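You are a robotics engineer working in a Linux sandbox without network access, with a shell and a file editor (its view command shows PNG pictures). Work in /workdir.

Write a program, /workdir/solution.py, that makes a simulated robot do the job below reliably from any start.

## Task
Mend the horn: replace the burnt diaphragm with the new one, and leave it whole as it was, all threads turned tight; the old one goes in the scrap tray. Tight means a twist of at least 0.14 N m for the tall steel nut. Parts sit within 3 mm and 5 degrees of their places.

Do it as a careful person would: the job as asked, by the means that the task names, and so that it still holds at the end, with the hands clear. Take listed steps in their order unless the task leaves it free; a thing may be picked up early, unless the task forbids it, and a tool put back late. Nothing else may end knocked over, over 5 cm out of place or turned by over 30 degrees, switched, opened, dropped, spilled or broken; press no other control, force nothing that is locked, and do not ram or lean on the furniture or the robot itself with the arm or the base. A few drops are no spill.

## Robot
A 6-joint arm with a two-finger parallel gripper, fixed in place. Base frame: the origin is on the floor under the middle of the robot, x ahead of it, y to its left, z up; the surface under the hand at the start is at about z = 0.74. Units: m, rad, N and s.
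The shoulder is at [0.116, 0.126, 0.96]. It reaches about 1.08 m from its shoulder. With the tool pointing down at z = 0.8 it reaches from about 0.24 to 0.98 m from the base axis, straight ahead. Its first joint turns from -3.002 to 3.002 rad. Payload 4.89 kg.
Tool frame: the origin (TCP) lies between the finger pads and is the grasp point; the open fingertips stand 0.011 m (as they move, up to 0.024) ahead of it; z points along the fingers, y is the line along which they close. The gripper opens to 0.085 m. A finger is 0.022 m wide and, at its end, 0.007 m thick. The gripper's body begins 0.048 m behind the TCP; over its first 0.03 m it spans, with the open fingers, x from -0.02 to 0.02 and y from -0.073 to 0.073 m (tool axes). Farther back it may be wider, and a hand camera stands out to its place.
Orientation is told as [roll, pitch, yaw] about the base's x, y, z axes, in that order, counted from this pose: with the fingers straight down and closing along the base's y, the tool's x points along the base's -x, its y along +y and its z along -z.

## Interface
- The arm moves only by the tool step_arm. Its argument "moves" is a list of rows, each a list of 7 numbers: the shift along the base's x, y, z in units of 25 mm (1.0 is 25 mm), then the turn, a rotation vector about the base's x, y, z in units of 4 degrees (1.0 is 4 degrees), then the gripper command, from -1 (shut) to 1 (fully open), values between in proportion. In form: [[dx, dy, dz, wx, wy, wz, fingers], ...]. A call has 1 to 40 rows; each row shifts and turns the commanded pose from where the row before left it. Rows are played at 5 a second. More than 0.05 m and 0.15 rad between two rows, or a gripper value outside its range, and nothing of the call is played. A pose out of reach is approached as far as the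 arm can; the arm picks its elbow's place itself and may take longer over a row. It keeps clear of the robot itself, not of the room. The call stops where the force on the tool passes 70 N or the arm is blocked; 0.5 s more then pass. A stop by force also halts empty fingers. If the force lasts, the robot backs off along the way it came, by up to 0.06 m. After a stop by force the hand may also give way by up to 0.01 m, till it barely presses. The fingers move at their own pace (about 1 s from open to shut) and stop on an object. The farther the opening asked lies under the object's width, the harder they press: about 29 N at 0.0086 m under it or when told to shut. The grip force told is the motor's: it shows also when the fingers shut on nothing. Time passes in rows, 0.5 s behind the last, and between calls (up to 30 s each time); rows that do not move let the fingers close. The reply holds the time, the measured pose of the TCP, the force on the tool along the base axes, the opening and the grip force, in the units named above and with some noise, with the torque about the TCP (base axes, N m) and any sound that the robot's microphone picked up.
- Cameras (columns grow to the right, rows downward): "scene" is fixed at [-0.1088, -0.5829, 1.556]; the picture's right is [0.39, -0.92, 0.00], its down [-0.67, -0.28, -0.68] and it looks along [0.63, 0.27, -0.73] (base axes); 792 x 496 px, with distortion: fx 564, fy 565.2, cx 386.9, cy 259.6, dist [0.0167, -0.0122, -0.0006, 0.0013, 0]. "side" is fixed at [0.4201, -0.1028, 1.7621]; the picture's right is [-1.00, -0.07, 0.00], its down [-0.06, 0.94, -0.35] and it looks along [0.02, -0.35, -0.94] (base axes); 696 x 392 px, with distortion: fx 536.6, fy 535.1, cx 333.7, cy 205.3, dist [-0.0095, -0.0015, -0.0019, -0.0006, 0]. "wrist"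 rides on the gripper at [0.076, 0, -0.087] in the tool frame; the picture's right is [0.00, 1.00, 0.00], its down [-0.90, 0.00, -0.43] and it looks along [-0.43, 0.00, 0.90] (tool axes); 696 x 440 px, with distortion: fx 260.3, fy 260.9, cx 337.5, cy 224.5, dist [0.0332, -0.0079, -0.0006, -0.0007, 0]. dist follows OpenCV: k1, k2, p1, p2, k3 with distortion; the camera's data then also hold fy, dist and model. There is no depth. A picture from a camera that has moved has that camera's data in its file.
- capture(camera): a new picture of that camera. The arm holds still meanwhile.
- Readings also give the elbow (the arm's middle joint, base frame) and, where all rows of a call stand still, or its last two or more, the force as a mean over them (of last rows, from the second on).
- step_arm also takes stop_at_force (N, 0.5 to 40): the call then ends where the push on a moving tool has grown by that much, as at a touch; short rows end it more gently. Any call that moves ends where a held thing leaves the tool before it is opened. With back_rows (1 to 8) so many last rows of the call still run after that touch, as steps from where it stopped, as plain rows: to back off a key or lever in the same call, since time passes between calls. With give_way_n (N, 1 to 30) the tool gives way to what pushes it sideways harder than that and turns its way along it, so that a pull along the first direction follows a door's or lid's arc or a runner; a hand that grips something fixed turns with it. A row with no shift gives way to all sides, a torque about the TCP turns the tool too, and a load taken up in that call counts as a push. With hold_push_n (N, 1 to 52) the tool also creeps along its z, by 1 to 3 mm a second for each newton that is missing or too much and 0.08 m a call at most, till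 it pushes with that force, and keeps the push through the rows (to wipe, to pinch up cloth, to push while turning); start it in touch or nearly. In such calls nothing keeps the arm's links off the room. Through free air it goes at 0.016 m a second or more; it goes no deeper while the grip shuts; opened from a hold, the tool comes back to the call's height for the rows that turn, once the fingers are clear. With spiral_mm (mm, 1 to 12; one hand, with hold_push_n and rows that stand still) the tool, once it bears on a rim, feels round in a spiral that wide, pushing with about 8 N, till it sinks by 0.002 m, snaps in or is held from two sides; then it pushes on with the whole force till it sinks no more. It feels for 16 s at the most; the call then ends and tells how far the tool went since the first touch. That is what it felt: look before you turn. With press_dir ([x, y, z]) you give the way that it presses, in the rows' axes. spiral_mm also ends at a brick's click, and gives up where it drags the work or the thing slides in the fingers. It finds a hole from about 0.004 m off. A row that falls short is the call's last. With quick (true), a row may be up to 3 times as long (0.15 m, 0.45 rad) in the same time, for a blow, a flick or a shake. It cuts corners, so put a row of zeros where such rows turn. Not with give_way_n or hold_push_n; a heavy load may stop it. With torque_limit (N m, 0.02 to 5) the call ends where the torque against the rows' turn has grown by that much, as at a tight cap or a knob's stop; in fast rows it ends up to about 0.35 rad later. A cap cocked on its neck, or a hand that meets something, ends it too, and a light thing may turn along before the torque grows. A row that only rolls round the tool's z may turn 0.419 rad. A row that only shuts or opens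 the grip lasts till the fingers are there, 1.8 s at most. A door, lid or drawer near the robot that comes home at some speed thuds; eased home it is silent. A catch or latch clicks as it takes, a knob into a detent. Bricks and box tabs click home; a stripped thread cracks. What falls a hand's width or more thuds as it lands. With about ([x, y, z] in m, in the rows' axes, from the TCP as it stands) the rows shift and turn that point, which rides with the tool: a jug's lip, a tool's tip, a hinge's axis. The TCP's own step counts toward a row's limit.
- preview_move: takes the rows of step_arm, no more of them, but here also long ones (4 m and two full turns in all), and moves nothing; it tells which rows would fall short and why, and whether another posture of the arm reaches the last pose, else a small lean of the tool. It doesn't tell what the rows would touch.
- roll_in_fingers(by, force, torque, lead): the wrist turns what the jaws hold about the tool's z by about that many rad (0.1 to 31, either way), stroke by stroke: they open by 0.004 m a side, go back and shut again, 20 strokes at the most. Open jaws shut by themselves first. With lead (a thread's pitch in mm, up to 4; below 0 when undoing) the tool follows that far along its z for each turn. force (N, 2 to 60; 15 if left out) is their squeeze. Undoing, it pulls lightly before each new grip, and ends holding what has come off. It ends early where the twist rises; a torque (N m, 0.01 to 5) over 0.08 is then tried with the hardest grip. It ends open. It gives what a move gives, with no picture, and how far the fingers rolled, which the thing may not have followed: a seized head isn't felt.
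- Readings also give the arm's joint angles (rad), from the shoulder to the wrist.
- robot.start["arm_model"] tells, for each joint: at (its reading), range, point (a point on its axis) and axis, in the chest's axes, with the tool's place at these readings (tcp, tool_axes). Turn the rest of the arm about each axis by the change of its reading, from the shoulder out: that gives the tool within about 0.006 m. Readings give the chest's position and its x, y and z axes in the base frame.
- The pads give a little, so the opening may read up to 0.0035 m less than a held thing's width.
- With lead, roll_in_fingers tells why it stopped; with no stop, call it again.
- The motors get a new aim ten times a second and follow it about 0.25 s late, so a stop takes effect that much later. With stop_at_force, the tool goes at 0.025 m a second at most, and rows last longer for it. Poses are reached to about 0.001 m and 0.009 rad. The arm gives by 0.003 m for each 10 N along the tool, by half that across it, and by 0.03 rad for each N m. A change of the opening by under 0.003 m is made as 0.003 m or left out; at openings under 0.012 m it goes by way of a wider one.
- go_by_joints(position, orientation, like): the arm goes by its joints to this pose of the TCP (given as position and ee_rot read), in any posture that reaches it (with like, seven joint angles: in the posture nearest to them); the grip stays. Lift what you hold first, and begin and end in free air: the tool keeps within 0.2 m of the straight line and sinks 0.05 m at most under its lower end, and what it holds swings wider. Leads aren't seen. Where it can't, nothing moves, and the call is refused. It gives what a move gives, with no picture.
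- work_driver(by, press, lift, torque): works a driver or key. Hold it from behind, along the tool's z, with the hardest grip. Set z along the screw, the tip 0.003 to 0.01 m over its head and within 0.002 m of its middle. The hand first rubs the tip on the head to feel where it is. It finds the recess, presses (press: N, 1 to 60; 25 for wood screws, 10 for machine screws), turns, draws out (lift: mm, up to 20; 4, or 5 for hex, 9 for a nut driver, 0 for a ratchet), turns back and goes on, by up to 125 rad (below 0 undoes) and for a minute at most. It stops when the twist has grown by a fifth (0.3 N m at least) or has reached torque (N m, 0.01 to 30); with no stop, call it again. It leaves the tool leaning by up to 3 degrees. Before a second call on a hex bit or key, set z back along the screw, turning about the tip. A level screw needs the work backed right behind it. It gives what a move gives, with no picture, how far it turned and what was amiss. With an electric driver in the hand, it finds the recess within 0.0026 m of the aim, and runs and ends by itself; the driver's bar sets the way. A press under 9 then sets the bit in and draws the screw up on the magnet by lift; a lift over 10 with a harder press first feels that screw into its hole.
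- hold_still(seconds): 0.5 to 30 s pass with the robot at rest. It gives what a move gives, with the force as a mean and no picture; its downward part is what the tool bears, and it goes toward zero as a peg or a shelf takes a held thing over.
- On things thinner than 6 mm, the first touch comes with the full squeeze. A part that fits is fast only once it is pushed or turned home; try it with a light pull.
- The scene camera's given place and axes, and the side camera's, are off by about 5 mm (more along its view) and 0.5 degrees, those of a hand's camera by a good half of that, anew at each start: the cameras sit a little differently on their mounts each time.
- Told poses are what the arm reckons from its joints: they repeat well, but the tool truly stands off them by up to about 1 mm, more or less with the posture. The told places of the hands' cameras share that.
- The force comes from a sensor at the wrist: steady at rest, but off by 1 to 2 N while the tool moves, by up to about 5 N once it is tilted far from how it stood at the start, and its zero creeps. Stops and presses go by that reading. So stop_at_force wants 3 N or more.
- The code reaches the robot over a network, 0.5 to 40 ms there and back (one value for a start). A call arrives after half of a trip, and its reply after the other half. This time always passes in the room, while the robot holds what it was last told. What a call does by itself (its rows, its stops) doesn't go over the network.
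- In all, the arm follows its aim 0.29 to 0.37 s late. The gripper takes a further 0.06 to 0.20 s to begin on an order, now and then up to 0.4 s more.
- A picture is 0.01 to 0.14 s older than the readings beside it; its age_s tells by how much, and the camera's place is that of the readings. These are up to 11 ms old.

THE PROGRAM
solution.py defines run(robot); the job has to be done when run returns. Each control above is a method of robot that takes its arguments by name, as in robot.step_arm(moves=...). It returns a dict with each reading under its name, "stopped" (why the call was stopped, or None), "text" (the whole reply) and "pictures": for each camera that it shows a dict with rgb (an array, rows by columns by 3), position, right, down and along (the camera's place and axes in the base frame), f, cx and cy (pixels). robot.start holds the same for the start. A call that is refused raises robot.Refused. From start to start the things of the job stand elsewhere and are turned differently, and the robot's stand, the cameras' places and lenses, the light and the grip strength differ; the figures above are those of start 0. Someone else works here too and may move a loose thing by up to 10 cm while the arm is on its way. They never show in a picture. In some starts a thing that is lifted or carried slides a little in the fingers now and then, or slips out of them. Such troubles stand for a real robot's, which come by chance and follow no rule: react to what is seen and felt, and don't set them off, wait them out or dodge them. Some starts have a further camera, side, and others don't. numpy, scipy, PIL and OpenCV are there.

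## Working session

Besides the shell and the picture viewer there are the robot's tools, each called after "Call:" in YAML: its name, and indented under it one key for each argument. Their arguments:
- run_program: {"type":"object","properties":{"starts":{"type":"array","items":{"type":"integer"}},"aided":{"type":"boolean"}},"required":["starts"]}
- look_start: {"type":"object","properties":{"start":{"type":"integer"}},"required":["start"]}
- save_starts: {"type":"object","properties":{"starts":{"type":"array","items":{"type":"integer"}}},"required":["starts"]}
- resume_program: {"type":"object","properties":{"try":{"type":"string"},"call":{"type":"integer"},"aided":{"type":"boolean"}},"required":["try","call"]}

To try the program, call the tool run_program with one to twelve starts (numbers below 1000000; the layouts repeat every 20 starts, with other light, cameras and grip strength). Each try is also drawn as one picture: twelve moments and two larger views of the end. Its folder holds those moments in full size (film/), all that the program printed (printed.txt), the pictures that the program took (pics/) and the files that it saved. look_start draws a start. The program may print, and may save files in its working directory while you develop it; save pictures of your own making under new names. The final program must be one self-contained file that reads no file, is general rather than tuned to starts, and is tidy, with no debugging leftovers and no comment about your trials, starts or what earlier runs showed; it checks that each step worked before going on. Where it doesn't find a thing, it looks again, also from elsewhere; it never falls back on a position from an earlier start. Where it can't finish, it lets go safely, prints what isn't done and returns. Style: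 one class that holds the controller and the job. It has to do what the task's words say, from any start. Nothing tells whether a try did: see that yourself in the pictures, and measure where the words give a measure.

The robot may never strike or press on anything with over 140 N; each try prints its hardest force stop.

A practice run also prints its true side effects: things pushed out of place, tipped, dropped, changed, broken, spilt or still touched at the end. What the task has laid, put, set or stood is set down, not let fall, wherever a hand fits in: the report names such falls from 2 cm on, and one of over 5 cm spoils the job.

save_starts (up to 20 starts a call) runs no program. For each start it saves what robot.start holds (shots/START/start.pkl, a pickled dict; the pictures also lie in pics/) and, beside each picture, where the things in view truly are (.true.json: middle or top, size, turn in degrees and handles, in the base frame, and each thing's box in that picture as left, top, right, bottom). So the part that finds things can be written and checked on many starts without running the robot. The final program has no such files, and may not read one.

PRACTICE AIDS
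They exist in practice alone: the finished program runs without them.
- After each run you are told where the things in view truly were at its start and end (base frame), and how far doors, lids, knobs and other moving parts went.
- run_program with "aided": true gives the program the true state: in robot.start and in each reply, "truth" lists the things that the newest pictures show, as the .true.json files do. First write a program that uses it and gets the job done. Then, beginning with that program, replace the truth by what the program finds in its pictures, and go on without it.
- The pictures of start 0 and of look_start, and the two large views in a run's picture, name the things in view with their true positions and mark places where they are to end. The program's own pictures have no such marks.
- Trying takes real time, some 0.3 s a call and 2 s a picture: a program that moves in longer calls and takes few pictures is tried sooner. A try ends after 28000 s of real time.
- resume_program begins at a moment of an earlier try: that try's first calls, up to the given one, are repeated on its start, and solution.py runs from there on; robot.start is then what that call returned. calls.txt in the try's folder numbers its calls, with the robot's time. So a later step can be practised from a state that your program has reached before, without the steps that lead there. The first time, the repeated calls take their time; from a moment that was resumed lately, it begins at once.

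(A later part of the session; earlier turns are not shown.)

```bash
cd /workdir; cut -c1-200 runs/013_start9/log.txt | sed -n 1,140p | grep -v "^[0-9]* [0-9.]* CAPT"
```

```text
===== survey []
1 0.9 fingers<survey<logged 1 p [0.532, 0.1769, 1.0601] r [0.0, 0.0, 0.0] q 0.089 F [-0.2, 0.1, 0.2] Tz 0.0 w 0.0853 0.0
2 3.1 move<travel<closed_horn_at<<genexpr> 7 p [0.5635, 0.2733, 1.0499] r [-0.001, 0.002, 0.264] q -0.002 F [-0.3, -0.3, -0.8] Tz 0.01 w 0.0853 0.0
   FIT horn body fit_horn<closed_horn_at<<genexpr> GOOD shape 0.75 col 1.00 seen 0.76 d [ 1.18  0.   -1.33] [ 0.    0.   -0.03] tilt 0.0 ERR [ 0.77  2.49 -1.33] yaw -0.0 tilt 0
4 5.7 move<survey<logged 3 p [0.5843, 0.2623, 1.0504] r [0.0, 0.002, 0.237] q -0.003 F [-0.3, 0.0, -0.4] Tz 0.01 w 0.0853 0.1
5 6.6 spin<views_around<survey<logged 1 p [0.5842, 0.2624, 1.0504] r [-0.002, 0.002, 0.237] q -0.003 F [-0.3, -0.1, -0.5] Tz 0.0 w 0.0853 0.0
6 7.6 views_around<survey<logged 2 p [0.5842, 0.2624, 1.0504] r [0.0, 0.002, 0.237] q -0.003 F [-0.2, 0.0, -0.4] Tz 0.0 w 0.0853 0.0
8 9.5 spin<views_around<survey<logged 6 p [0.5843, 0.2624, 1.0504] r [-0.002, 0.0, -1.873] q 2.105 F [0.1, 0.2, -0.5] Tz 0.0 w 0.0853 0.0
9 10.5 views_around<survey<logged 2 p [0.5843, 0.2625, 1.0505] r [-0.002, 0.0, -1.87] q 2.103 F [0.1, 0.2, -0.8] Tz 0.0 w 0.0853 0.0
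11 13.3 spin<views_around<survey<logged 11 p [0.5843, 0.2625, 1.0507] r [0.002, -0.002, 2.336] q -2.103 F [0.4, -0.3, -0.2] Tz 0.0 w 0.0853 0.0
12 14.4 views_around<survey<logged 2 p [0.5843, 0.2625, 1.0507] r [0.0, -0.002, 2.332] q -2.1 F [0.5, -0.2, -0.2] Tz 0.0 w 0.0853 0.1
   FIT horn body fit_horn<survey<logged GOOD shape 0.58 col 0.87 seen 0.76 d [ 0.19 -3.27  2.62] [ 0.    0.   -0.36] tilt 0.0 ERR [ 0.96 -0.78  1.29] yaw -0.4 tilt 0
14 16.3 fingers<survey<logged 1 p [0.5843, 0.2625, 1.0508] r [0.0, -0.002, 2.332] q -2.1 F [0.4, -0.4, 0.0] Tz 0.0 w 0.0124 0.0
15 18.2 move<survey<logged 6 p [0.5846, 0.2593, 0.9314] r [0.0, -0.002, 2.332] q -2.105 F [0.1, -0.7, 0.2] Tz 0.02 w 0.0124 0.2
16 22.4 lower<survey<logged 27 p [0.5847, 0.2592, 0.9072] r [0.0, -0.002, 2.332] q -2.105 F [0.6, -0.9, 0.3] Tz 0.02 w 0.0124 0.0 !! ["stopped in row 18: the force on the tool changed by as much as wa
17 23.4 lower<survey<logged 2 p [0.5847, 0.2592, 0.9072] r [0.0, 0.0, 2.332] q -2.105 F [0.1, -0.8, 2.3] Tz 0.01 w 0.0124 0.0
18 24.9 move<rise<survey<logged 4 p [0.5843, 0.2591, 0.918] r [0.0, -0.002, 2.332] q -2.105 F [0.3, -0.3, -0.5] Tz 0.0 w 0.0124 0.0
19 26.7 fingers<survey<logged 1 p [0.5843, 0.2591, 0.918] r [0.0, -0.002, 2.332] q -2.105 F [0.2, -0.4, -0.9] Tz -0.01 w 0.0853 0.1
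20 27.5 spin<views_around<survey<logged 1 p [0.5843, 0.2591, 0.918] r [0.0, -0.002, 2.332] q -2.105 F [0.3, -0.3, -0.9] Tz 0.0 w 0.0853 0.2
21 28.6 views_around<survey<logged 2 p [0.5843, 0.2591, 0.918] r [0.0, -0.002, 2.332] q -2.105 F [0.1, -0.2, -0.9] Tz 0.0 w 0.0853 0.0
23 31.4 spin<views_around<survey<logged 11 p [0.5843, 0.2592, 0.9181] r [-0.002, 0.002, -1.876] q 2.105 F [0.5, 0.0, -0.6] Tz -0.01 w 0.0853 0.1
24 32.5 views_around<survey<logged 2 p [0.5843, 0.2592, 0.9181] r [-0.002, 0.002, -1.875] q 2.101 F [0.6, -0.2, -0.6] Tz 0.0 w 0.0853 0.0
26 34.3 spin<views_around<survey<logged 6 p [0.5842, 0.2593, 0.9182] r [0.0, 0.002, 0.231] q -0.002 F [0.4, -0.2, -0.5] Tz 0.01 w 0.0853 0.1
27 35.4 views_around<survey<logged 2 p [0.5842, 0.2593, 0.9182] r [0.0, 0.002, 0.227] q 0.002 F [0.3, -0.2, -0.5] Tz 0.01 w 0.0853 0.0
   FIT horn body fit_horn<survey<logged GOOD shape 0.75 col 0.93 seen 0.73 d [-0.66  0.59  0.  ] [0.   0.   0.67] tilt 0.0 ERR [ 0.31 -0.19  0.2 ] yaw 0.3 tilt 0
===== search ['the new diaphragm']
29 36.5 fingers<search<logged 1 p [0.5842, 0.2593, 0.9182] r [0.0, 0.002, 0.227] q 0.002 F [0.4, -0.2, -0.4] Tz 0.01 w 0.0853 0.2
30 38.8 move<rise<travel<search 8 p [0.5844, 0.2591, 1.0499] r [0.0, 0.002, 0.227] q 0.002 F [0.8, -0.9, -1.0] Tz 0.0 w 0.0853 0.1
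31 40.2 move<travel<search<logged 4 p [0.6323, 0.2705, 1.0499] r [0.0, 0.003, 0.227] q 0.002 F [-0.4, -0.1, -0.9] Tz 0.01 w 0.0853 0.1
   FIT diaphragm measure<spot_part<search GOOD shape 0.68 col 1.00 seen 0.84 d [-1.27  1.1   0.  ] [0.   0.   1.99] tilt 0.0 ERR [0.62 0.02 0.2 ] yaw -39.0 tilt 0
   FIT diaphragm measure<spot_part<search GOOD shape 0.75 col 1.00 seen 0.84 d [-0.05 -0.16  0.  ] [ 0.    0.   -0.48] tilt 0.0 ERR [ 0.69 -0.13  0.2 ] yaw 0.3 tilt 0
   FIT diaphragm measure<spot_part<search BAD shape 0.44 col 1.00 seen 0.68 d [0.56 0.6  0.  ] [0.   0.   1.18] tilt 0.0 ERR [275.86 104.94   0.2 ] yaw -39.8 tilt 0
   FIT diaphragm measure<spot_part<search BAD shape 0.41 col 1.00 seen 0.72 d [ 0.3  -0.06  0.  ] [0.   0.   0.92] tilt 0.0 ERR [276.06 105.17   0.2 ] yaw 21.7 tilt 0
   FIT diaphragm measure<spot_part<search GOOD shape 0.48 col 1.00 seen 0.14 d [-0.51  0.95  0.  ] [ 0.   0.  -1.9] tilt 0.0 ERR [ -8.5  227.17   0.2 ] yaw -42.9 tilt 0
   FIT diaphragm measure<spot_part<search GOOD shape 0.45 col 1.00 seen 0.14 d [-0.99  0.54  0.  ] [0.   0.   0.56] tilt 0.0 ERR [ -7.37 227.18   0.2 ] yaw 168.8 tilt 0
   FIT diaphragm measure<spot_part<search BAD shape 0.28 col 1.00 seen 0.80 d [ 0.76 -0.64  0.  ] [ 0.    0.   -4.62] tilt 0.0 ERR [220.06  87.23   0.2 ] yaw -45.6 tilt 0
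===== take_off ['nut 1']
33 43.2 move<travel<approach<unscrew 8 p [0.6263, 0.26, 0.9255] r [0.0, 0.005, 0.269] q -0.056 F [0.1, -0.3, 0.2] Tz 0.02 w 0.0853 0.0
34 44.6 fingers<approach<unscrew<take_off 1 p [0.6263, 0.2599, 0.9255] r [0.002, 0.007, 0.269] q -0.056 F [0.0, 0.0, 0.2] Tz 0.03 w 0.0605 0.0
   FIT steel nut measure<approach<unscrew GOOD shape 0.74 col 1.00 seen 0.84 d [-0.27 -0.    0.  ] [ 0.  0. -0.] tilt 0.0 ERR [0.04 0.02 0.7 ] yaw 0.3 tilt 0
36 45.9 move<settle<approach<unscrew 3 p [0.6253, 0.2595, 0.9151] r [0.002, 0.007, 0.269] q -0.056 F [1.1, -1.0, 0.3] Tz 0.03 w 0.0304 0.0
37 47.2 move<settle<approach<unscrew 3 p [0.6261, 0.2598, 0.9152] r [0.002, -0.002, 0.269] q -0.056 F [0.6, -0.4, 0.1] Tz 0.02 w 0.0304 0.0
38 49.0 lower<approach<unscrew<take_off 6 p [0.6264, 0.2599, 0.8954] r [0.002, -0.002, 0.269] q -0.056 F [-0.1, -1.6, -0.5] Tz 0.01 w 0.0304 0.0
39 50.5 fingers<close_on<unscrew<take_off 1 p [0.6263, 0.2599, 0.8955] r [0.002, -0.002, 0.271] q -0.058 F [0.1, -1.0, -0.4] Tz 0.09 w 0.0191 36.0
40 51.5 fingers<regrip<unscrew<take_off 1 p [0.6263, 0.2599, 0.8955] r [0.002, -0.002, 0.271] q -0.058 F [0.0, -1.7, -0.4] Tz 0.02 w 0.026 0.1
41 53.7 spin<regrip<unscrew<take_off 8 p [0.6263, 0.26, 0.8956] r [0.005, 0.004, -2.641] q 2.855 F [0.4, -0.4, -0.7] Tz 0.01 w 0.026 0.2
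42 55.0 fingers<regrip<unscrew<take_off 1 p [0.6262, 0.2601, 0.8958] r [0.005, 0.004, -2.641] q 2.857 F [0.2, 0.0, 0.3] Tz 0.0 w 0.0191 35.5
43 58.4 spin<unscrew<take_off<logged 14 p [0.6259, 0.2599, 0.8966] r [-0.002, 0.007, 3.065] q -2.85 F [1.2, -0.9, -3.3] Tz 0.0 w 0.0189 35.8
44 59.6 fingers<regrip<unscrew<take_off 1 p [0.6261, 0.2599, 0.8971] r [-0.002, 0.007, 3.065] q -2.85 F [0.8, -0.8, -0.7] Tz 0.01 w 0.0256 0.0
45 63.1 spin<regrip<unscrew<take_off 14 p [0.6265, 0.26, 0.8972] r [0.003, 0.003, -2.635] q 2.85 F [1.1, -0.2, -0.2] Tz 0.02 w 0.0256 0.1
46 64.3 fingers<regrip<unscrew<take_off 1 p [0.6264, 0.2602, 0.8973] r [0.002, 0.003, -2.635] q 2.85 F [0.4, 0.6, 0.1] Tz 0.01 w 0.0191 36.0
47 67.8 spin<unscrew<take_off<logged 14 p [0.6257, 0.2599, 0.8979] r [-0.001, 0.002, 3.068] q -2.855 F [-3.0, -1.9, -3.1] Tz -0.01 w 0.0189 35.9
48 69.3 fingers<regrip<unscrew<take_off 1 p [0.6257, 0.2598, 0.8979] r [-0.001, 0.002, 3.072] q -2.859 F [0.2, -0.4, -0.6] Tz 0.0 w 0.0256 0.1
49 72.7 spin<regrip<unscrew<take_off 14 p [0.6263, 0.26, 0.8986] r [0.004, 0.004, -2.646] q 2.861 F [0.1, -0.8, -0.9] Tz 0.01 w 0.0256 0.1
50 74.0 fingers<regrip<unscrew<take_off 1 p [0.6263, 0.2602, 0.8986] r [0.004, 0.004, -2.646] q 2.861 F [0.0, 0.1, -0.8] Tz 0.0 w 0.0195 35.9
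51 77.4 spin<unscrew<take_off<logged 14 p [0.6262, 0.2598, 0.8993] r [-0.002, 0.002, 3.058] q -2.845 F [-0.5, -0.2, -3.0] Tz -0.01 w 0.0195 35.5
52 79.0 move<rise<on_thread<unscrew 5 p [0.6263, 0.2599, 0.8994] r [0.0, 0.002, 3.058] q -2.843 F [-0.6, -0.9, -9.2] Tz 0.03 w 0.0195 35.6
53 80.3 move<on_thread<unscrew<take_off 3 p [0.6263, 0.2598, 0.8993] r [0.0, 0.002, 3.058] q -2.843 F [-1.1, -1.1, -3.7] Tz 0.03 w 0.0195 35.5
54 81.5 fingers<regrip<unscrew<take_off 1 p [0.6266, 0.2597, 0.9003] r [-0.006, 0.011, 3.057] q -2.845 F [-0.2, -0.5, -1.1] Tz 0.01 w 0.0256 0.2
55 85.0 spin<regrip<unscrew<take_off 14 p [0.6268, 0.2596, 0.8999] r [-0.001, 0.007, -2.639] q 2.85 F [0.8, -0.3, -0.7] Tz 0.01 w 0.0256 0.1
56 86.2 fingers<regrip<unscrew<take_off 1 p [0.6267, 0.26, 0.9] r [-0.001, 0.007, -2.639] q 2.852 F [0.5, -0.3, -0.3] Tz 0.01 w 0.0199 36.0
57 89.6 spin<unscrew<take_off<logged 14 p [0.6267, 0.2598, 0.9007] r [0.0, 0.007, 3.061] q -2.847 F [0.6, -1.0, -3.7] Tz -0.01 w 0.0199 35.5
58 91.3 move<rise<on_thread<unscrew 5 p [0.6267, 0.2598, 0.9007] r [0.002, 0.007, 3.059] q -2.847 F [0.2, -1.6, -9.9] Tz 0.03 w 0.0199 36.2
59 92.5 move<on_thread<unscrew<take_off 3 p [0.6267, 0.2598, 0.9007] r [0.002, 0.007, 3.059] q -2.845 F [-0.4, -1.5, -4.3] Tz 0.03 w 0.0199 35.6
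60 93.8 fingers<regrip<unscrew<take_off 1 p [0.6266, 0.2598, 0.9018] r [0.002, 0.007, 3.059] q -2.845 F [0.5, -0.9, -0.5] Tz 0.01 w 0.0256 0.0
61 97.2 spin<regrip<unscrew<take_off 14 p [0.6267, 0.2597, 0.9016] r [0.005, 0.005, -2.636] q 2.85 F [0.6, -0.6, -0.2] Tz 0.01 w 0.026 0.0
62 98.4 fingers<regrip<unscrew<take_off 1 p [0.6265, 0.26, 0.9016] r [0.003, 0.005, -2.627] q 2.841 F [-0.7, 1.4, -0.3] Tz -0.02 w 0.0191 35.3
63 101.9 spin<unscrew<take_off<logged 14 p [0.6264, 0.2598, 0.9023] r [0.0, 0.005, 3.072] q -2.857 F [0.2, -0.3, -1.0] Tz -0.01 w 0.0191 35.7
64 103.5 move<rise<on_thread<unscrew 5 p [0.6265, 0.2598, 0.9023] r [0.0, 0.005, 3.07] q -2.855 F [-0.1, -0.5, -9.7] Tz -0.01 w 0.0191 35.9
65 104.8 move<on_thread<unscrew<take_off 3 p [0.6265, 0.2598, 0.9023] r [-0.002, 0.005, 3.07] q -2.855 F [-0.6, -0.7, -1.6] Tz -0.02 w 0.0191 35.6
66 106.4 fingers<regrip<unscrew<take_off 1 p [0.6265, 0.2598, 0.9023] r [-0.002, 0.005, 3.07] q -2.855 F [0.1, -0.2, -0.9] Tz 0.0 w 0.026 0.0
67 109.8 spin<regrip<unscrew<take_off 14 p [0.6265, 0.2597, 0.9023] r [0.003, 0.011, -2.634] q 2.848 F [0.4, -0.2, -0.5] Tz 0.0 w 0.026 0.1
68 111.1 fingers<regrip<unscrew<take_off 1 p [0.6263, 0.26, 0.9024] r [0.003, 0.011, -2.634] q 2.848 F [0.2, 0.5, -0.2] Tz 0.0 w 0.0185 35.8
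69 114.8 spin<unscrew<take_off<logged 14 p [0.6263, 0.2597, 0.9032] r [-0.002, 0.005, 3.07] q -2.857 F [-0.1, -0.7, -1.7] Tz 0.01 w 0.0185 35.6
70 116.5 move<rise<on_thread<unscrew 5 p [0.6263, 0.2597, 0.9032] r [-0.002, 0.005, 3.07] q -2.855 F [0.2, -1.2, -10.7] Tz 0.02 w 0.0185 35.6
71 117.7 move<on_thread<unscrew<take_off 3 p [0.6263, 0.2597, 0.9032] r [-0.002, 0.005, 3.07] q -2.855 F [-0.5, -1.1, -2.5] Tz 0.02 w 0.0185 36.1
72 119.4 fingers<regrip<unscrew<take_off 1 p [0.6266, 0.2597, 0.9043] r [-0.002, 0.005, 3.07] q -2.855 F [0.5, -0.9, -0.4] Tz 0.01 w 0.0256 0.1
73 122.8 spin<regrip<unscrew<take_off 14 p [0.6266, 0.2597, 0.9045] r [0.005, 0.005, -2.634] q 2.848 F [0.8, 0.3, -0.2] Tz 0.01 w 0.0256 0.0
74 124.0 fingers<regrip<unscrew<take_off 1 p [0.6265, 0.26, 0.9045] r [0.0, 0.007, -2.636] q 2.848 F [0.2, 1.6, -0.2] Tz 0.01 w 0.0195 35.9
75 127.5 spin<unscrew<take_off<logged 14 p [0.6265, 0.2598, 0.905] r [0.0, 0.007, 3.063] q -2.848 F [0.0, -0.7, 0.1] Tz 0.01 w 0.0195 36.0
76 129.1 move<rise<on_thread<unscrew 5 p [0.6265, 0.2597, 0.9085] r [0.0, 0.007, 3.062] q -2.847 F [0.4, -0.6, -1.0] Tz 0.01 w 0.0195 36.1
77 131.2 move<rise<take_up<unscrew 7 p [0.6266, 0.2599, 0.9284] r [0.0, 0.007, 3.062] q -2.847 F [0.3, -0.1, -1.5] Tz -0.01 w 0.0195 35.9
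   FIT steel nut inspect<take_up<unscrew GOOD shape 0.65 col 1.00 seen 0.84 d [-0.69  0.25 -2.21] [ 0.03 -1.38  0.  ] tilt 1.0 ERR [ 1.88 -0.44  2.69] yaw 57.4 tilt 0
79 132.4 move<rise<travel<park 3 p [0.6262, 0.2598, 0.9495] r [0.0, 0.007, 3.062] q -2.847 F [0.7, -0.6, -1.1] Tz 0.0 w 0.0195 35.8
80 137.7 move<travel<park<take_off 23 p [0.4626, 0.2051, 0.949] r [-0.002, 0.004, 0.19] q -0.017 F [0.4, -0.7, -1.0] Tz 0.02 w 0.0195 35.5
82 139.1 move<travel<set_down<park 4 p [0.425, 0.1983, 0.9487] r [0.004, 0.024, 0.188] q -0.021 F [1.2, -0.8, -1.0] Tz 0.01 w 0.0195 35.4
83 141.4 move<travel<set_down<park 8 p [0.4251, 0.1984, 0.8034] r [0.004, 0.024, 0.188] q -0.021 F [0.8, -0.5, 0.0] Tz 0.02 w 0.0195 35.7
   FIT steel nut inspect<set_down<park GOOD shape 0.70 col 1.00 seen 0.86 d [ 2.51 -0.57 -4.97] [ 0.11  1.95 -0.  ] tilt 2.0 ERR [ 1.37  0.42 -2.27] yaw 56.8 tilt 1
85 142.7 move<set_down<park<take_off 3 p [0.4205, 0.1982, 0.8009] r [0.0, -0.007, 0.188] q -0.017 F [1.3, 0.0, -0.3] Tz 0.01 w 0.0195 35.5
86 145.2 lower<set_down<park<take_off 9 p [0.4205, 0.1982, 0.7904] r [0.0, -0.005, 0.189] q -0.017 F [-0.6, -0.9, 0.3] Tz 0.02 w 0.0195 35.4 !! ["stopped in row 9: the force on the tool changed by as 
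87 146.2 lower<set_down<park<take_off 2 p [0.4206, 0.1982, 0.7904] r [-0.002, -0.007, 0.189] q -0.017 F [-0.7, -0.7, 2.8] Tz 0.02 w 0.0195 35.3
88 147.3 fingers<let_go<set_down<park 1 p [0.4204, 0.1981, 0.7891] r [-0.002, -0.007, 0.189] q -0.017 F [-0.7, -0.4, -0.2] Tz 0.02 w 0.0304 0.1
89 149.1 move<rise<let_go<set_down 6 p [0.4205, 0.1984, 0.8194] r [-0.002, -0.007, 0.189] q -0.017 F [-0.2, -1.2, -1.1] Tz 0.0 w 0.0304 0.1
90 150.6 fingers<set_down<park<take_off 1 p [0.4205, 0.1984, 0.8194] r [-0.002, -0.007, 0.189] q -0.017 F [-0.4, -1.3, -1.1] Tz 0.0 w 0.0605 0.1
   FIT steel nut measure<set_down<park GOOD shape 0.65 col 1.00 seen 0.84 d [-1.49  0.54  0.  ] [0. 0. 0.] tilt 0.0 ERR [0.39 0.49 0.7 ] yaw 56.9 tilt 0
===== take_off ['nut 2']
92 152.8 move<rise<travel<approach 8 p [0.4205, 0.1984, 0.9452] r [-0.002, -0.007, 0.189] q -0.017 F [0.1, -0.3, -0.7] Tz 0.0 w 0.0605 0.0
93 154.9 move<travel<approach<unscrew 7 p [0.5628, 0.2964, 0.9445] r [0.0, -0.005, 0.258] q 0.042 F [0.7, -1.0, 0.0] Tz 0.02 w 0.0605 0.0
94 156.1 move<travel<approach<unscrew 3 p [0.5628, 0.2963, 0.925] r [0.0, -0.005, 0.258] q 0.042 F [0.6, -1.0, 0.1] Tz 0.03 w 0.0605 0.0
95 156.9 fingers<approach<unscrew<take_off 1 p [0.5627, 0.2963, 0.925] r [0.0, -0.005, 0.258] q 0.042 F [0.8, -1.0, -0.1] Tz 0.03 w 0.0605 0.0
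   FIT steel nut measure<approach<unscrew GOOD shape 0.81 col 1.00 seen 0.86 d [0.55 0.05 0.  ] [ 0.  0. -0.] tilt 0.0 ERR [0.68 0.13 0.7 ] yaw 0.3 tilt 0
97 158.2 move<settle<approach<unscrew 3 p [0.5637, 0.2967, 0.9157] r [0.0, -0.005, 0.267] q 0.033 F [0.5, -1.0, 0.1] Tz 0.02 w 0.0304 0.1
98 159.5 move<settle<approach<unscrew 3 p [0.5639, 0.2965, 0.9147] r [0.0, 0.004, 0.267] q 0.035 F [0.6, -0.8, 0.2] Tz 0.02 w 0.0304 0.0
99 160.7 move<settle<approach<unscrew 3 p [0.5632, 0.2954, 0.9153] r [0.0, 0.004, 0.267] q 0.033 F [0.9, -0.5, 0.4] Tz 0.02 w 0.0304 0.0
100 161.9 move<settle<approach<unscrew 3 p [0.5641, 0.296, 0.9153] r [0.0, -0.005, 0.259] q 0.042 F [0.3, -0.3, -0.4] Tz 0.02 w 0.0304 0.1
101 163.2 move<settle<approach<unscrew 3 p [0.5635, 0.2968, 0.9154] r [0.0, -0.005, 0.267] q 0.035 F [0.6, -0.3, -0.4] Tz 0.01 w 0.0304 0.1
102 165.0 lower<approach<unscrew<take_off 6 p [0.5634, 0.2971, 0.899] r [0.002, -0.003, 0.267] q 0.035 F [0.4, 0.1, -0.5] Tz 0.02 w 0.0304 0.1 !! ["stopped in row 6: the force on the tool changed by a
103 166.1 lower<approach<unscrew<take_off 2 p [0.5634, 0.2971, 0.8991] r [0.0, -0.005, 0.267] q 0.035 F [0.5, -0.1, 1.9] Tz 0.01 w 0.0304 0.0
104 167.9 move<rise<approach<unscrew 6 p [0.564, 0.2962, 0.9288] r [0.0, -0.005, 0.267] q 0.033 F [1.0, -0.1, -1.2] Tz 0.01 w 0.0304 0.1
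TROUBLE RuntimeError('the fingers met something on their way to nut 2')
105 169.2 move<travel<approach<unscrew 3 p [0.5642, 0.2953, 0.9254] r [0.0, 0.004, 0.267] q 0.031 F [0.6, 0.1, -0.6] Tz 0.02 w 0.0304 0.1
106 170.4 fingers<approach<unscrew<take_off 1 p [0.5642, 0.2953, 0.9254] r [0.0, 0.004, 0.267] q 0.031 F [0.7, 0.1, -0.6] Tz 0.02 w 0.0605 0.0
   FIT steel nut measure<approach<unscrew GOOD shape 0.82 col 1.00 seen 0.86 d [-0.13 -0.14  0.  ] [ 0.  0. -0.] tilt 0.0 ERR [ 0.54 -0.01  0.7 ] yaw 0.3 tilt 0
108 171.7 move<settle<approach<unscrew 3 p [0.5642, 0.295, 0.9156] r [0.0, 0.004, 0.267] q 0.031 F [0.7, -0.7, 0.3] Tz 0.02 w 0.0304 0.0
109 172.9 move<settle<approach<unscrew 3 p [0.5631, 0.2958, 0.9156] r [0.0, 0.004, 0.267] q 0.033 F [1.3, -0.6, -0.2] Tz 0.01 w 0.0304 0.1
110 174.2 move<settle<approach<unscrew 3 p [0.5637, 0.2963, 0.9148] r [-0.007, -0.004, 0.267] q 0.037 F [1.5, -1.3, -0.4] Tz 0.01 w 0.0304 0.1
111 175.4 move<settle<approach<unscrew 3 p [0.5637, 0.2961, 0.9157] r [0.001, -0.002, 0.267] q 0.033 F [1.7, -0.9, -0.4] Tz 0.02 w 0.0304 0.0
112 177.2 lower<approach<unscrew<take_off 6 p [0.5636, 0.296, 0.9001] r [0.001, -0.002, 0.267] q 0.033 F [0.9, 0.3, 0.3] Tz 0.02 w 0.0304 0.1 !! ["stopped in row 6: the force on the tool changed by as
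113 178.3 lower<approach<unscrew<take_off 2 p [0.5636, 0.296, 0.9001] r [0.0, -0.002, 0.267] q 0.033 F [0.7, 0.3, 2.3] Tz 0.01 w 0.0304 0.0
114 180.1 move<rise<approach<unscrew 6 p [0.5633, 0.2962, 0.9289] r [0.001, -0.002, 0.267] q 0.033 F [0.7, -0.5, -0.9] Tz 0.0 w 0.0304 0.1
TROUBLE RuntimeError('the fingers met something on their way to nut 2')
115 181.4 move<travel<approach<unscrew 3 p [0.5633, 0.296, 0.925] r [0.001, -0.002, 0.267] q 0.033 F [0.5, -0.1, -0.4] Tz 0.01 w 0.0304 0.1
116 182.6 fingers<approach<unscrew<take_off 1 p [0.5634, 0.296, 0.925] r [0.002, 0.007, 0.267] q 0.033 F [-0.4, -0.1, -0.5] Tz 0.02 w 0.0605 0.1
   FIT steel nut measure<approach<unscrew GOOD shape 0.82 col 1.00 seen 0.86 d [-0.04  0.11  0.  ] [ 0.  0. -0.] tilt 0.0 ERR [0.51 0.1  0.7 ] yaw 0.3 tilt 0
```

```bash
cd /workdir; grep -n "damping\|orangerin\|TROUBLE" runs/013_start0/log.txt | head -3 | cut -c1-100; awk '/take_off \[.the foam/{f=1} f' runs/013_start0/log.txt | head -40 | cut -c1-260
```

```text
95:TROUBLE RuntimeError('nut 1 is not in the fingers as it should be')
165:TROUBLE RuntimeError('nut 2 is not in the fingers as it should be')
235:TROUBLE RuntimeError('nut 3 is not in the fingers as it should be')
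===== take_off ['the foam ring']
262 449.4 move<rise<travel<approach 8 p [0.5717, -0.0906, 0.9454] r [0.0, 0.017, -0.437] q 0.0 F [0.1, 0.1, -0.1] Tz -0.01 w 0.0601 0.0
263 451.9 move<travel<approach<pick 9 p [0.5969, -0.3002, 0.9454] r [-0.004, 0.007, -0.777] q 0.049 F [0.4, 0.2, -0.1] Tz 0.01 w 0.0601 0.1
264 453.4 move<travel<approach<pick 4 p [0.5967, -0.3, 0.9061] r [-0.004, 0.007, -0.777] q 0.049 F [0.5, 0.1, 0.5] Tz 0.02 w 0.0601 0.1
265 454.7 fingers<approach<pick<take_off 1 p [0.5967, -0.3001, 0.9061] r [-0.004, 0.007, -0.777] q 0.049 F [0.7, 0.1, 0.4] Tz 0.02 w 0.068 0.1
266 454.7 CAPTURE approach<pick<take_off<logged newdia [0.412, -0.386, 0.773] y-135.0 t0; orangerin [0.597, -0.3, 0.858] y-135.0 t0; bluecov [0.572, -0.09, 0.759] y-115.0 t0; tallnut [0.449, -0.222, 0.756] y112.0 t0; tallnut [0.49, -0.17, 0.756] y120.0 t0; tal
   FIT foam measure<approach<pick GOOD shape 0.84 col 1.00 seen 0.78 d [ 0.37 -0.04  0.  ] [ 0.  0. -0.] tilt 0.0 
267 456.0 move<settle<approach<pick 3 p [0.5971, -0.3002, 0.8964] r [-0.004, 0.007, -0.777] q 0.049 F [0.6, 0.1, 0.7] Tz 0.02 w 0.068 0.0
268 457.2 move<settle<approach<pick 3 p [0.5972, -0.301, 0.8955] r [0.005, 0.004, -0.777] q 0.044 F [0.5, 0.0, 0.7] Tz 0.02 w 0.068 0.1
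269 458.9 lower<approach<pick<take_off 5 p [0.5973, -0.3011, 0.8765] r [0.005, 0.004, -0.777] q 0.044 F [0.1, 0.1, 0.2] Tz 0.01 w 0.068 0.0
270 460.2 fingers<close_on<pick<take_off 1 p [0.5974, -0.3011, 0.8767] r [0.005, 0.004, -0.786] q 0.052 F [0.3, 0.3, 0.9] Tz 0.01 w 0.0561 11.8
271 461.4 move<rise<take_up<pick 7 p [0.5972, -0.3013, 0.892] r [0.005, 0.004, -0.786] q 0.052 F [0.5, 0.0, 0.2] Tz -0.01 w 0.0517 1.5 !! ['stopped in row 5: the held thing left the tool; the commanded pose is now the measured one']
TROUBLE RuntimeError('stopped in row 5: the held thing left the tool; the commanded pose is now the measured one')
272 463.1 move<rise<travel<park 5 p [0.5972, -0.3011, 0.9444] r [0.005, 0.004, -0.786] q 0.052 F [0.2, -0.2, -0.1] Tz 0.0 w 0.0517 1.4
273 466.0 move<travel<park<take_off 11 p [0.4308, -0.1734, 0.9441] r [0.002, -0.003, -0.768] q -0.005 F [0.6, -0.1, 0.2] Tz 0.0 w 0.0517 1.5
274 466.0 CAPTURE park<take_off<logged newdia [0.412, -0.386, 0.773] y-135.0 t0; orangerin [0.431, -0.173, 0.922] y-134.0 t1; bluecov [0.572, -0.09, 0.759] y-115.0 t0; tallnut [0.449, -0.222, 0.756] y112.0 t0; tallnut [0.49, -0.17, 0.756] y120.0 t0; tallnut [0
275 467.5 move<travel<set_down<park 4 p [0.4021, -0.1458, 0.9442] r [0.005, 0.005, -0.768] q -0.007 F [0.6, -0.1, -0.1] Tz 0.0 w 0.0517 1.3
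276 470.0 move<travel<set_down<park 9 p [0.4025, -0.1458, 0.7754] r [0.005, 0.005, -0.768] q -0.005 F [0.2, 0.6, 0.5] Tz 0.0 w 0.0517 1.1
277 470.0 CAPTURE inspect<set_down<park<take_off newdia [0.412, -0.386, 0.773] y-135.0 t0; orangerin [0.402, -0.145, 0.753] y-134.0 t0; bluecov [0.572, -0.09, 0.759] y-115.0 t0; tallnut [0.449, -0.222, 0.756] y112.0 t0; tallnut [0.49, -0.17, 0.756] y120.0 t0; 
   FIT foam inspect<set_down<park GOOD shape 0.68 col 1.00 seen 0.80 d [-0.52  0.34 -3.09] [ 0.09 -0.6  -0.  ] tilt 0.6 
278 471.3 move<set_down<park<take_off 3 p [0.403, -0.1466, 0.7705] r [0.009, 0.014, -0.768] q -0.01 F [0.4, 0.3, 0.5] Tz 0.01 w 0.0517 1.5
279 473.1 lower<set_down<park<take_off 9 p [0.403, -0.1467, 0.7657] r [0.009, 0.014, -0.768] q -0.009 F [0.3, 0.3, 0.3] Tz 0.0 w 0.0517 1.2 !! ["stopped in row 6: the force on the tool changed by as much as was asked; the commanded pose now lies on the row's l
280 474.1 lower<set_down<park<take_off 2 p [0.403, -0.1465, 0.765] r [0.009, 0.014, -0.768] q -0.009 F [0.4, 0.2, 0.1] Tz 0.01 w 0.0517 1.1
281 475.3 lower<set_down<park<take_off 4 p [0.4025, -0.1466, 0.7641] r [0.003, 0.015, -0.768] q -0.007 F [0.4, 0.5, -0.1] Tz 0.02 w 0.0517 0.8 !! ["stopped in row 3: the force on the tool changed by as much as was asked; the commanded pose now lies on the row'
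282 476.4 lower<set_down<park<take_off 2 p [0.4026, -0.1467, 0.7632] r [0.002, 0.015, -0.768] q -0.007 F [0.7, 0.4, 0.3] Tz 0.03 w 0.0517 1.6
283 477.8 lower<set_down<park<take_off 3 p [0.4026, -0.1469, 0.7612] r [0.002, 0.016, -0.77] q -0.003 F [0.3, 0.2, 0.4] Tz 0.01 w 0.0517 1.3 !! ["stopped in row 3: the force on the tool changed by as much as was asked; the commanded pose now lies on the row's 
284 478.8 lower<set_down<park<take_off 2 p [0.4026, -0.147, 0.7608] r [0.002, 0.016, -0.77] q -0.003 F [0.2, 0.1, 1.6] Tz -0.01 w 0.0517 1.6
285 479.7 lower<set_down<park<take_off 1 p [0.4025, -0.1466, 0.7607] r [0.0, 0.014, -0.77] q -0.002 F [0.9, -1.6, 2.8] Tz 0.01 w 0.0519 2.3
TROUBLE RuntimeError('the foam ring met nothing to stand on')
286 482.4 move<rise<travel<park 10 p [0.4019, -0.1459, 0.9455] r [0.002, 0.016, -0.77] q -0.003 F [0.3, 0.2, -0.2] Tz 0.0 w 0.0517 1.5
287 483.9 move<travel<park<take_off 4 p [0.4306, -0.1732, 0.9454] r [-0.006, -0.002, -0.77] q 0.002 F [-0.1, 0.4, -0.2] Tz 0.01 w 0.0517 1.0
288 483.9 CAPTURE park<take_off<logged newdia [0.412, -0.386, 0.773] y-135.0 t0; orangerin [0.43, -0.172, 0.93] y-134.0 t1; bluecov [0.572, -0.09, 0.759] y-115.0 t0; tallnut [0.449, -0.222, 0.756] y112.0 t0; tallnut [0.49, -0.17, 0.756] y120.0 t0; tallnut [0.4
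289 485.4 move<travel<set_down<park 4 p [0.4024, -0.1463, 0.9454] r [0.002, 0.01, -0.77] q -0.003 F [0.4, -0.3, 0.4] Tz 0.01 w 0.0517 1.6
290 487.9 move<travel<set_down<park 9 p [0.4023, -0.1462, 0.7793] r [0.002, 0.01, -0.77] q -0.002 F [0.3, -0.2, 0.1] Tz 0.0 w 0.0517 1.3
291 487.9 CAPTURE inspect<set_down<park<take_off newdia [0.412, -0.386, 0.773] y-135.0 t0; orangerin [0.402, -0.145, 0.764] y-134.0 t0; bluecov [0.572, -0.09, 0.759] y-115.0 t0; tallnut [0.449, -0.222, 0.756] y112.0 t0; tallnut [0.49, -0.17, 0.756] y120.0 t0; 
   FIT foam inspect<set_down<park GOOD shape 0.52 col 1.00 seen 0.80 d [ 0.24 -0.15 -3.38] [-0.   -1.17 -0.  ] tilt 1.4 
292 489.2 move<set_down<park<take_off 3 p [0.4026, -0.1462, 0.7747] r [0.0, 0.032, -0.77] q -0.002 F [0.1, 0.0, 0.4] Tz 0.02 w 0.0517 2.0
293 491.7 lower<set_down<park<take_off 9 p [0.4024, -0.1463, 0.7631] r [0.0, 0.032, -0.77] q -0.002 F [0.3, 0.4, 0.2] Tz 0.03 w 0.0517 1.3
TROUBLE RuntimeError('the foam ring met nothing to stand on')
294 494.4 move<rise<travel<park 10 p [0.4022, -0.146, 0.9458] r [0.0, 0.03, -0.77] q -0.002 F [0.3, -0.3, -0.4] Tz -0.01 w 0.0517 1.2
```

```bash
cd /workdir; grep -h "!!" runs/013_start*/log.txt | sed 's/.*!!//' | sed 's/row [0-9]*/row N/' | sort | uniq -c; grep -h "FIT" runs/013_start0/log.txt runs/013_start2/log.txt | cut -c1-170 | grep -v "spot_part" | head -60; awk '/take_off \[.the foam/{f=1} f' runs/013_start2/log.txt | head -16 | cut -c1-200
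```

```text
     33  ["stopped in row N: the force on the tool changed by as much as was asked; the commanded pose now lies on the row's line, as far along as the tool got"]
      2  ['stopped in row N: the held thing left the tool; the commanded pose is now the measured one']
   FIT horn body fit_horn<closed_horn_at<<genexpr> GOOD shape 0.80 col 1.00 seen 0.76 d [-2.89 -1.31  7.09] [ 0.    0.   -1.29] tilt 0.0 ERR [-2.54  0.57  7.09] yaw -0.0 
   FIT horn body fit_horn<survey<logged GOOD shape 0.62 col 0.90 seen 0.75 d [ 2.97  1.11 -7.31] [0.   0.   0.21] tilt 0.0 ERR [ 0.34 -0.75 -0.22] yaw 0.2 tilt 0
   FIT horn body fit_horn<survey<logged GOOD shape 0.80 col 0.91 seen 0.73 d [-0.13 -0.09  0.  ] [0.   0.   0.08] tilt 0.0 ERR [ 0.19 -0.72 -0.1 ] yaw 0.3 tilt 0
   FIT steel nut measure<approach<unscrew GOOD shape 0.79 col 1.00 seen 0.80 d [-0.44 -0.22  0.  ] [ 0.  0. -0.] tilt 0.0 ERR [ 0.56 -0.12  0.4 ] yaw 0.3 tilt 0
   FIT steel nut inspect<take_up<unscrew BAD shape 0.26 col 0.85 seen 0.82 d [-2.47 -0.3   0.14] [-0.04  3.65 -0.  ] tilt 3.5 ERR [ 0.03 -0.99  4.  ] yaw 112.3 tilt 0
   FIT steel nut inspect<set_down<park GOOD shape 0.62 col 1.00 seen 0.82 d [-1.39  0.36 -0.04] [-0.   -1.73  0.  ] tilt 1.6 ERR [-0.58  0.97  4.76] yaw 111.4 tilt 0
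   FIT steel nut measure<set_down<park GOOD shape 0.72 col 1.00 seen 0.84 d [1.72 0.41 0.  ] [ 0.  0. -0.] tilt 0.0 ERR [ 0.48 -0.35  0.4 ] yaw 110.8 tilt 0
   FIT steel nut measure<approach<unscrew GOOD shape 0.86 col 1.00 seen 0.84 d [ 0.27 -0.01  0.  ] [ 0.  0. -0.] tilt 0.0 ERR [ 0.05 -1.3   0.4 ] yaw 0.3 tilt 0
   FIT steel nut inspect<take_up<unscrew BAD shape 0.11 col 0.61 seen 0.77 d [-1.7   0.11  0.21] [0.03 2.3  0.  ] tilt 2.4 ERR [ 0.23 -0.79  4.4 ] yaw 111.7 tilt 0
   FIT steel nut inspect<set_down<park GOOD shape 0.54 col 1.00 seen 0.82 d [-1.94  0.39  0.71] [-0.   -1.31  0.  ] tilt 1.4 ERR [-0.77  0.97  5.4 ] yaw 111.7 tilt 0
   FIT steel nut measure<set_down<park GOOD shape 0.57 col 1.00 seen 0.84 d [ 2.17 -0.03  0.  ] [0. 0. 0.] tilt 0.0 ERR [ 0.39 -1.12  0.4 ] yaw 111.3 tilt 0
   FIT steel nut measure<approach<unscrew GOOD shape 0.83 col 1.00 seen 0.84 d [-0.16  0.    0.  ] [ 0.  0. -0.] tilt 0.0 ERR [ 0.56 -0.67  0.4 ] yaw 0.3 tilt 0
   FIT steel nut inspect<take_up<unscrew BAD shape 0.18 col 0.62 seen 0.82 d [-2.8  -0.53  0.79] [ 0.08  4.3  -0.  ] tilt 5.2 ERR [ 0.45 -0.95  5.47] yaw 111.8 tilt 0
   FIT steel nut inspect<set_down<park BAD shape 0.21 col 1.00 seen 0.80 d [-2.13  0.67  0.94] [-0.08  1.44 -0.  ] tilt 1.7 ERR [-0.33  1.17  5.65] yaw 112.0 tilt 1
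   FIT steel nut inspect<set_down<park BAD shape 0.26 col 1.00 seen 0.80 d [-1.95  0.65  0.54] [-0.09  0.28 -0.  ] tilt 0.6 ERR [-0.95  0.97  4.65] yaw 111.5 tilt 1
   FIT steel nut inspect<set_down<park BAD shape 0.24 col 1.00 seen 0.80 d [-1.71  0.45  0.39] [-0.03  0.17  0.  ] tilt 0.5 ERR [-0.4   0.98  5.3 ] yaw 111.5 tilt 1
   FIT steel nut inspect<set_down<park GOOD shape 0.63 col 1.00 seen 0.80 d [-1.1   0.46 -0.18] [ 0.01 -1.96  0.  ] tilt 1.7 ERR [-0.51  0.69  4.22] yaw 111.5 tilt 1
   FIT steel nut measure<set_down<park GOOD shape 0.73 col 1.00 seen 0.84 d [1.41 0.38 0.  ] [0. 0. 0.] tilt 0.0 ERR [ 1.07 -0.49  0.4 ] yaw 111.3 tilt 0
   FIT cover measure<approach<pick GOOD shape 0.77 col 1.00 seen 0.94 d [ 0.22 -0.    0.  ] [0.   0.   0.45] tilt 0.0 ERR [ 0.34 -0.88 -0.1 ] yaw 0.7 tilt 0
   FIT cover measure<approach<pick GOOD shape 0.77 col 1.00 seen 0.94 d [ 0.02 -0.04  0.  ] [ 0.    0.   -0.13] tilt 0.0 ERR [ 0.33 -0.92 -0.1 ] yaw 0.0 tilt 0
   FIT cover inspect<take_up<pick GOOD shape 0.82 col 0.96 seen 0.71 d [ 0.48  0.17 -0.64] [ 0.05 -0.53  0.19] tilt 0.5 ERR [ 0.71 -1.26 -0.34] yaw 0.2 tilt 0
   FIT cover inspect<set_down<park GOOD shape 0.79 col 1.00 seen 0.70 d [ 0.2   0.05 -0.12] [-0.02 -0.09  0.1 ] tilt 0.3 ERR [ 1.48 -1.14 -0.67] yaw 0.0 tilt 0
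   FIT cover measure<set_down<park GOOD shape 0.79 col 1.00 seen 0.94 d [-0.08  0.34  0.  ] [0.   0.   0.04] tilt 0.0 ERR [ 0.55 -0.83 -0.1 ] yaw -0.0 tilt 0
   FIT cover measure<set_down<park GOOD shape 0.79 col 1.00 seen 0.94 d [-0.  0.  0.] [ 0.    0.   -0.57] tilt 0.0 ERR [ 0.55 -0.83 -0.1 ] yaw -0.0 tilt 0
   FIT foam measure<approach<pick GOOD shape 0.84 col 1.00 seen 0.78 d [ 0.37 -0.04  0.  ] [ 0.  0. -0.] tilt 0.0 
   FIT foam inspect<set_down<park GOOD shape 0.68 col 1.00 seen 0.80 d [-0.52  0.34 -3.09] [ 0.09 -0.6  -0.  ] tilt 0.6 
   FIT foam inspect<set_down<park GOOD shape 0.52 col 1.00 seen 0.80 d [ 0.24 -0.15 -3.38] [-0.   -1.17 -0.  ] tilt 1.4 
   FIT foam inspect<set_down<park GOOD shape 0.51 col 1.00 seen 0.80 d [ 0.39  0.05 -0.41] [ 0.04 -0.28 -0.  ] tilt 0.6 
   FIT foam inspect<set_down<park GOOD shape 0.52 col 1.00 seen 0.81 d [-0.15 -0.1   0.7 ] [-0.02  0.5   0.  ] tilt 0.3 
   FIT foam inspect<set_down<park GOOD shape 0.52 col 1.00 seen 0.81 d [ 0.08 -0.01 -0.36] [-0.   -0.21 -0.  ] tilt 0.3 
   FIT foam inspect<set_down<park GOOD shape 0.52 col 1.00 seen 0.81 d [ 0.   -0.03  0.  ] [-0.05 -0.22  0.  ] tilt 0.4 
   FIT foam inspect<set_down<park GOOD shape 0.50 col 1.00 seen 0.80 d [ 0.11  0.11 -0.26] [-0.01 -0.1   0.  ] tilt 0.3 
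   FIT foam inspect<set_down<park GOOD shape 0.50 col 1.00 seen 0.80 d [0.12 0.14 0.1 ] [ 0.02 -0.01 -0.  ] tilt 0.2 
   FIT foam inspect<set_down<park GOOD shape 0.51 col 1.00 seen 0.80 d [-0.31 -0.15  0.37] [0.   0.17 0.  ] tilt 0.2 
   FIT foam inspect<set_down<park GOOD shape 0.52 col 1.00 seen 0.80 d [-0.29  0.02  0.16] [0.01 0.33 0.  ] tilt 0.3 
   FIT foam inspect<set_down<park GOOD shape 0.51 col 1.00 seen 0.80 d [ 0.26  0.05 -0.02] [ 0.02 -0.19 -0.  ] tilt 0.4 
   FIT horn body fit_horn<closed_horn_at<<genexpr> GOOD shape 0.76 col 1.00 seen 0.77 d [-0.91  0.9   2.43] [ 0.    0.   -1.23] tilt 0.0 ERR [-2.54  3.78  2.43] yaw 0.0 t
   FIT horn body fit_horn<survey<logged BAD shape 0.40 col 1.00 seen 0.75 d [ 0.33  0.08 -0.35] [ 0.    0.   -0.02] tilt 0.0 ERR [-2.25  3.6   2.09] yaw 0.0 tilt 0
   FIT horn body fit_horn<survey<logged GOOD shape 0.78 col 1.00 seen 0.73 d [ 4.81 -1.04  0.  ] [ 0.   0.  -0.1] tilt 0.0 ERR [ 0.42 -0.54 -0.2 ] yaw -0.1 tilt 0
   FIT steel nut measure<approach<unscrew GOOD shape 0.76 col 1.00 seen 0.86 d [-0.03 -0.28  0.  ] [0. 0. 0.] tilt 0.0 ERR [-0.14 -0.46  0.3 ] yaw -0.1 tilt 0
   FIT steel nut inspect<take_up<unscrew BAD shape 0.37 col 1.00 seen 0.82 d [-2.18 -0.04 -0.09] [-0.02  0.56  0.  ] tilt 0.8 ERR [ 1.51 -2.45  3.92] yaw 100.2 tilt 0
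   FIT steel nut inspect<set_down<park GOOD shape 0.75 col 1.00 seen 0.84 d [ 1.75 -0.17 -5.26] [ 0.05 -0.34  0.  ] tilt 0.3 ERR [ 0.76 -0.95 -1.06] yaw 100.6 tilt 0
   FIT steel nut measure<set_down<park GOOD shape 0.64 col 1.00 seen 0.84 d [-0.87  0.11  0.  ] [0. 0. 0.] tilt 0.0 ERR [ 0.08 -0.18  0.3 ] yaw 100.2 tilt 0
   FIT steel nut measure<approach<unscrew GOOD shape 0.88 col 1.00 seen 0.86 d [ 0.24 -0.13  0.  ] [0. 0. 0.] tilt 0.0 ERR [ 0.42 -1.25  0.3 ] yaw -0.1 tilt 0
   FIT steel nut measure<approach<unscrew GOOD shape 0.89 col 1.00 seen 0.86 d [-0.01 -0.18  0.  ] [0. 0. 0.] tilt 0.0 ERR [ 0.29 -1.37  0.3 ] yaw -0.1 tilt 0
   FIT steel nut measure<approach<unscrew GOOD shape 0.89 col 1.00 seen 0.86 d [0.08 0.27 0.  ] [0. 0. 0.] tilt 0.0 ERR [ 0.54 -1.23  0.3 ] yaw -0.1 tilt 0
   FIT steel nut inspect<take_up<unscrew BAD shape 0.21 col 0.55 seen 0.75 d [0.1  0.05 0.78] [-0.    3.26  0.  ] tilt 3.0 ERR [-1.55  0.4   4.66] yaw 111.2 tilt 0
   FIT steel nut inspect<set_down<park GOOD shape 0.70 col 1.00 seen 0.75 d [-0.66 -0.04 -1.95] [ 0.03 -1.16 -0.  ] tilt 1.2 ERR [-0.88  0.08  1.95] yaw 111.3 tilt 0
   FIT steel nut measure<set_down<park GOOD shape 0.71 col 1.00 seen 0.84 d [0.56 0.26 0.  ] [ 0.  0. -0.] tilt 0.0 ERR [ 0.87 -0.18  0.3 ] yaw 111.0 tilt 0
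   FIT steel nut measure<approach<unscrew GOOD shape 0.81 col 1.00 seen 0.86 d [ 0.41 -0.2   0.  ] [0. 0. 0.] tilt 0.0 ERR [-0.02 -0.78  0.3 ] yaw -0.1 tilt 0
   FIT steel nut inspect<take_up<unscrew BAD shape 0.17 col 0.86 seen 0.75 d [-2.79 -0.01  0.64] [0.04 3.74 0.  ] tilt 3.5 ERR [ 0.79 -0.84  4.49] yaw 112.0 tilt 1
   FIT steel nut inspect<set_down<park GOOD shape 0.77 col 1.00 seen 0.75 d [ 0.7  -0.05 -3.4 ] [ 0.04 -1.17  0.  ] tilt 1.3 ERR [ 0.2  -1.06  0.5 ] yaw 111.6 tilt 1
   FIT steel nut measure<set_down<park GOOD shape 0.66 col 1.00 seen 0.84 d [-0.61 -0.39  0.  ] [ 0.  0. -0.] tilt 0.0 ERR [-0.4  -0.94  0.3 ] yaw 111.2 tilt 0
   FIT cover measure<approach<pick GOOD shape 0.71 col 0.98 seen 0.93 d [ 1.26 -0.2   0.  ] [0.   0.   1.03] tilt 0.0 ERR [ 0.17 -0.57 -0.2 ] yaw 0.9 tilt 0
   FIT cover measure<approach<pick GOOD shape 0.70 col 0.98 seen 0.93 d [0.01 0.   0.  ] [ 0.  0. -0.] tilt 0.0 ERR [ 0.18 -0.58 -0.2 ] yaw 0.9 tilt 0
   FIT cover inspect<take_up<pick GOOD shape 0.75 col 1.00 seen 0.70 d [ 0.08  0.38 -0.61] [ 0.2  -0.48 -0.69] tilt 0.6 ERR [ 0.41 -0.93 -1.01] yaw -0.6 tilt 0
   FIT cover inspect<set_down<park GOOD shape 0.81 col 0.90 seen 0.71 d [-0.14 -0.4  -1.59] [-0.01 -0.04 -2.99] tilt 0.4 ERR [ 0.89 -1.09 -0.39] yaw -0.0 tilt 1
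   FIT cover measure<set_down<park GOOD shape 0.78 col 1.00 seen 0.94 d [0.33 0.28 0.  ] [ 0.    0.   -0.33] tilt 0.0 ERR [ 0.5  -0.89 -0.2 ] yaw -0.3 tilt 0
   FIT cover measure<set_down<park GOOD shape 0.78 col 1.00 seen 0.94 d [0. 0. 0.] [ 0.    0.   -0.58] tilt 0.0 ERR [ 0.51 -0.89 -0.2 ] yaw -0.3 tilt 0
   FIT foam measure<approach<pick GOOD shape 0.84 col 1.00 seen 0.78 d [ 0.76 -0.35  0.  ] [0. 0. 0.] tilt 0.0 
===== take_off ['the foam ring']
265 448.6 move<rise<travel<approach 8 p [0.7147, -0.0138, 0.9448] r [-0.007, 0.016, -0.183] q -0.042 F [-0.1, 0.1, -0.6] Tz 0.01 w 0.06 0.0
266 451.1 move<travel<approach<pick 9 p [0.738, -0.2301, 0.9454] r [0.0, 0.002, -0.784] q 0.267 F [-0.5, 0.5, -0.2] Tz 0.0 w 0.06 0.1
267 452.6 move<travel<approach<pick 4 p [0.7379, -0.2301, 0.9057] r [0.0, 0.002, -0.782] q 0.267 F [-0.8, 0.6, -0.5] Tz 0.02 w 0.06 0.1
268 453.6 fingers<approach<pick<take_off 1 p [0.7379, -0.2302, 0.9057] r [0.0, 0.0, -0.782] q 0.267 F [-0.8, 0.8, -0.2] Tz 0.02 w 0.068 0.0
269 453.6 CAPTURE approach<pick<take_off<logged newdia [0.604, -0.392, 0.773] y-86.0 t0; orangerin [0.739, -0.23, 0.858] y-135.0 t0; bluecov [0.714, -0.013, 0.759] y-104.0 t0; tallnut [0.594, -0.138, 
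   FIT foam measure<approach<pick GOOD shape 0.84 col 1.00 seen 0.78 d [ 0.76 -0.35  0.  ] [0. 0. 0.] tilt 0.0 
270 454.9 move<settle<approach<pick 3 p [0.7386, -0.2304, 0.8958] r [0.0, 0.002, -0.782] q 0.267 F [0.0, 0.4, 0.2] Tz 0.01 w 0.068 0.0
271 456.8 lower<approach<pick<take_off 6 p [0.7385, -0.2307, 0.8759] r [0.0, 0.002, -0.782] q 0.267 F [-0.4, 0.3, 0.5] Tz 0.04 w 0.068 0.1
272 458.7 fingers<close_on<pick<take_off 1 p [0.7385, -0.2307, 0.8761] r [0.0, 0.002, -0.782] q 0.267 F [-0.5, 0.5, 0.6] Tz 0.04 w 0.056 15.6
273 460.1 move<rise<take_up<pick 7 p [0.7386, -0.2306, 0.8961] r [0.0, 0.0, -0.782] q 0.267 F [-0.5, 0.6, -0.7] Tz 0.01 w 0.0507 0.1 !! ['stopped in row 6: the held thing left the tool; the commanded 
TROUBLE RuntimeError('stopped in row 6: the held thing left the tool; the commanded pose is now the measured one')
274 461.6 move<rise<travel<park 4 p [0.7386, -0.2307, 0.9446] r [0.0, 0.0, -0.782] q 0.267 F [-0.4, 0.5, -0.2] Tz 0.0 w 0.0507 0.1
275 464.3 move<travel<park<take_off 10 p [0.5777, -0.3018, 0.9444] r [-0.002, -0.002, -0.757] q 0.005 F [-0.2, 0.1, 0.0] Tz 0.01 w 0.0507 0.0
276 464.3 CAPTURE park<take_off<logged newdia [0.604, -0.392, 0.773] y-86.0 t0; orangerin [0.739, -0.23, 0.858] y-135.0 t0; bluecov [0.714, -0.013, 0.759] y-104.0 t0; tallnut [0.594, -0.138, 0.756] y1
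277 465.8 move<travel<set_down<park 4 p [0.5488, -0.2742, 0.9445] r [-0.002, -0.002, -0.757] q 0.005 F [-0.1, -0.1, -0.1] Tz 0.01 w 0.0507 0.2
```

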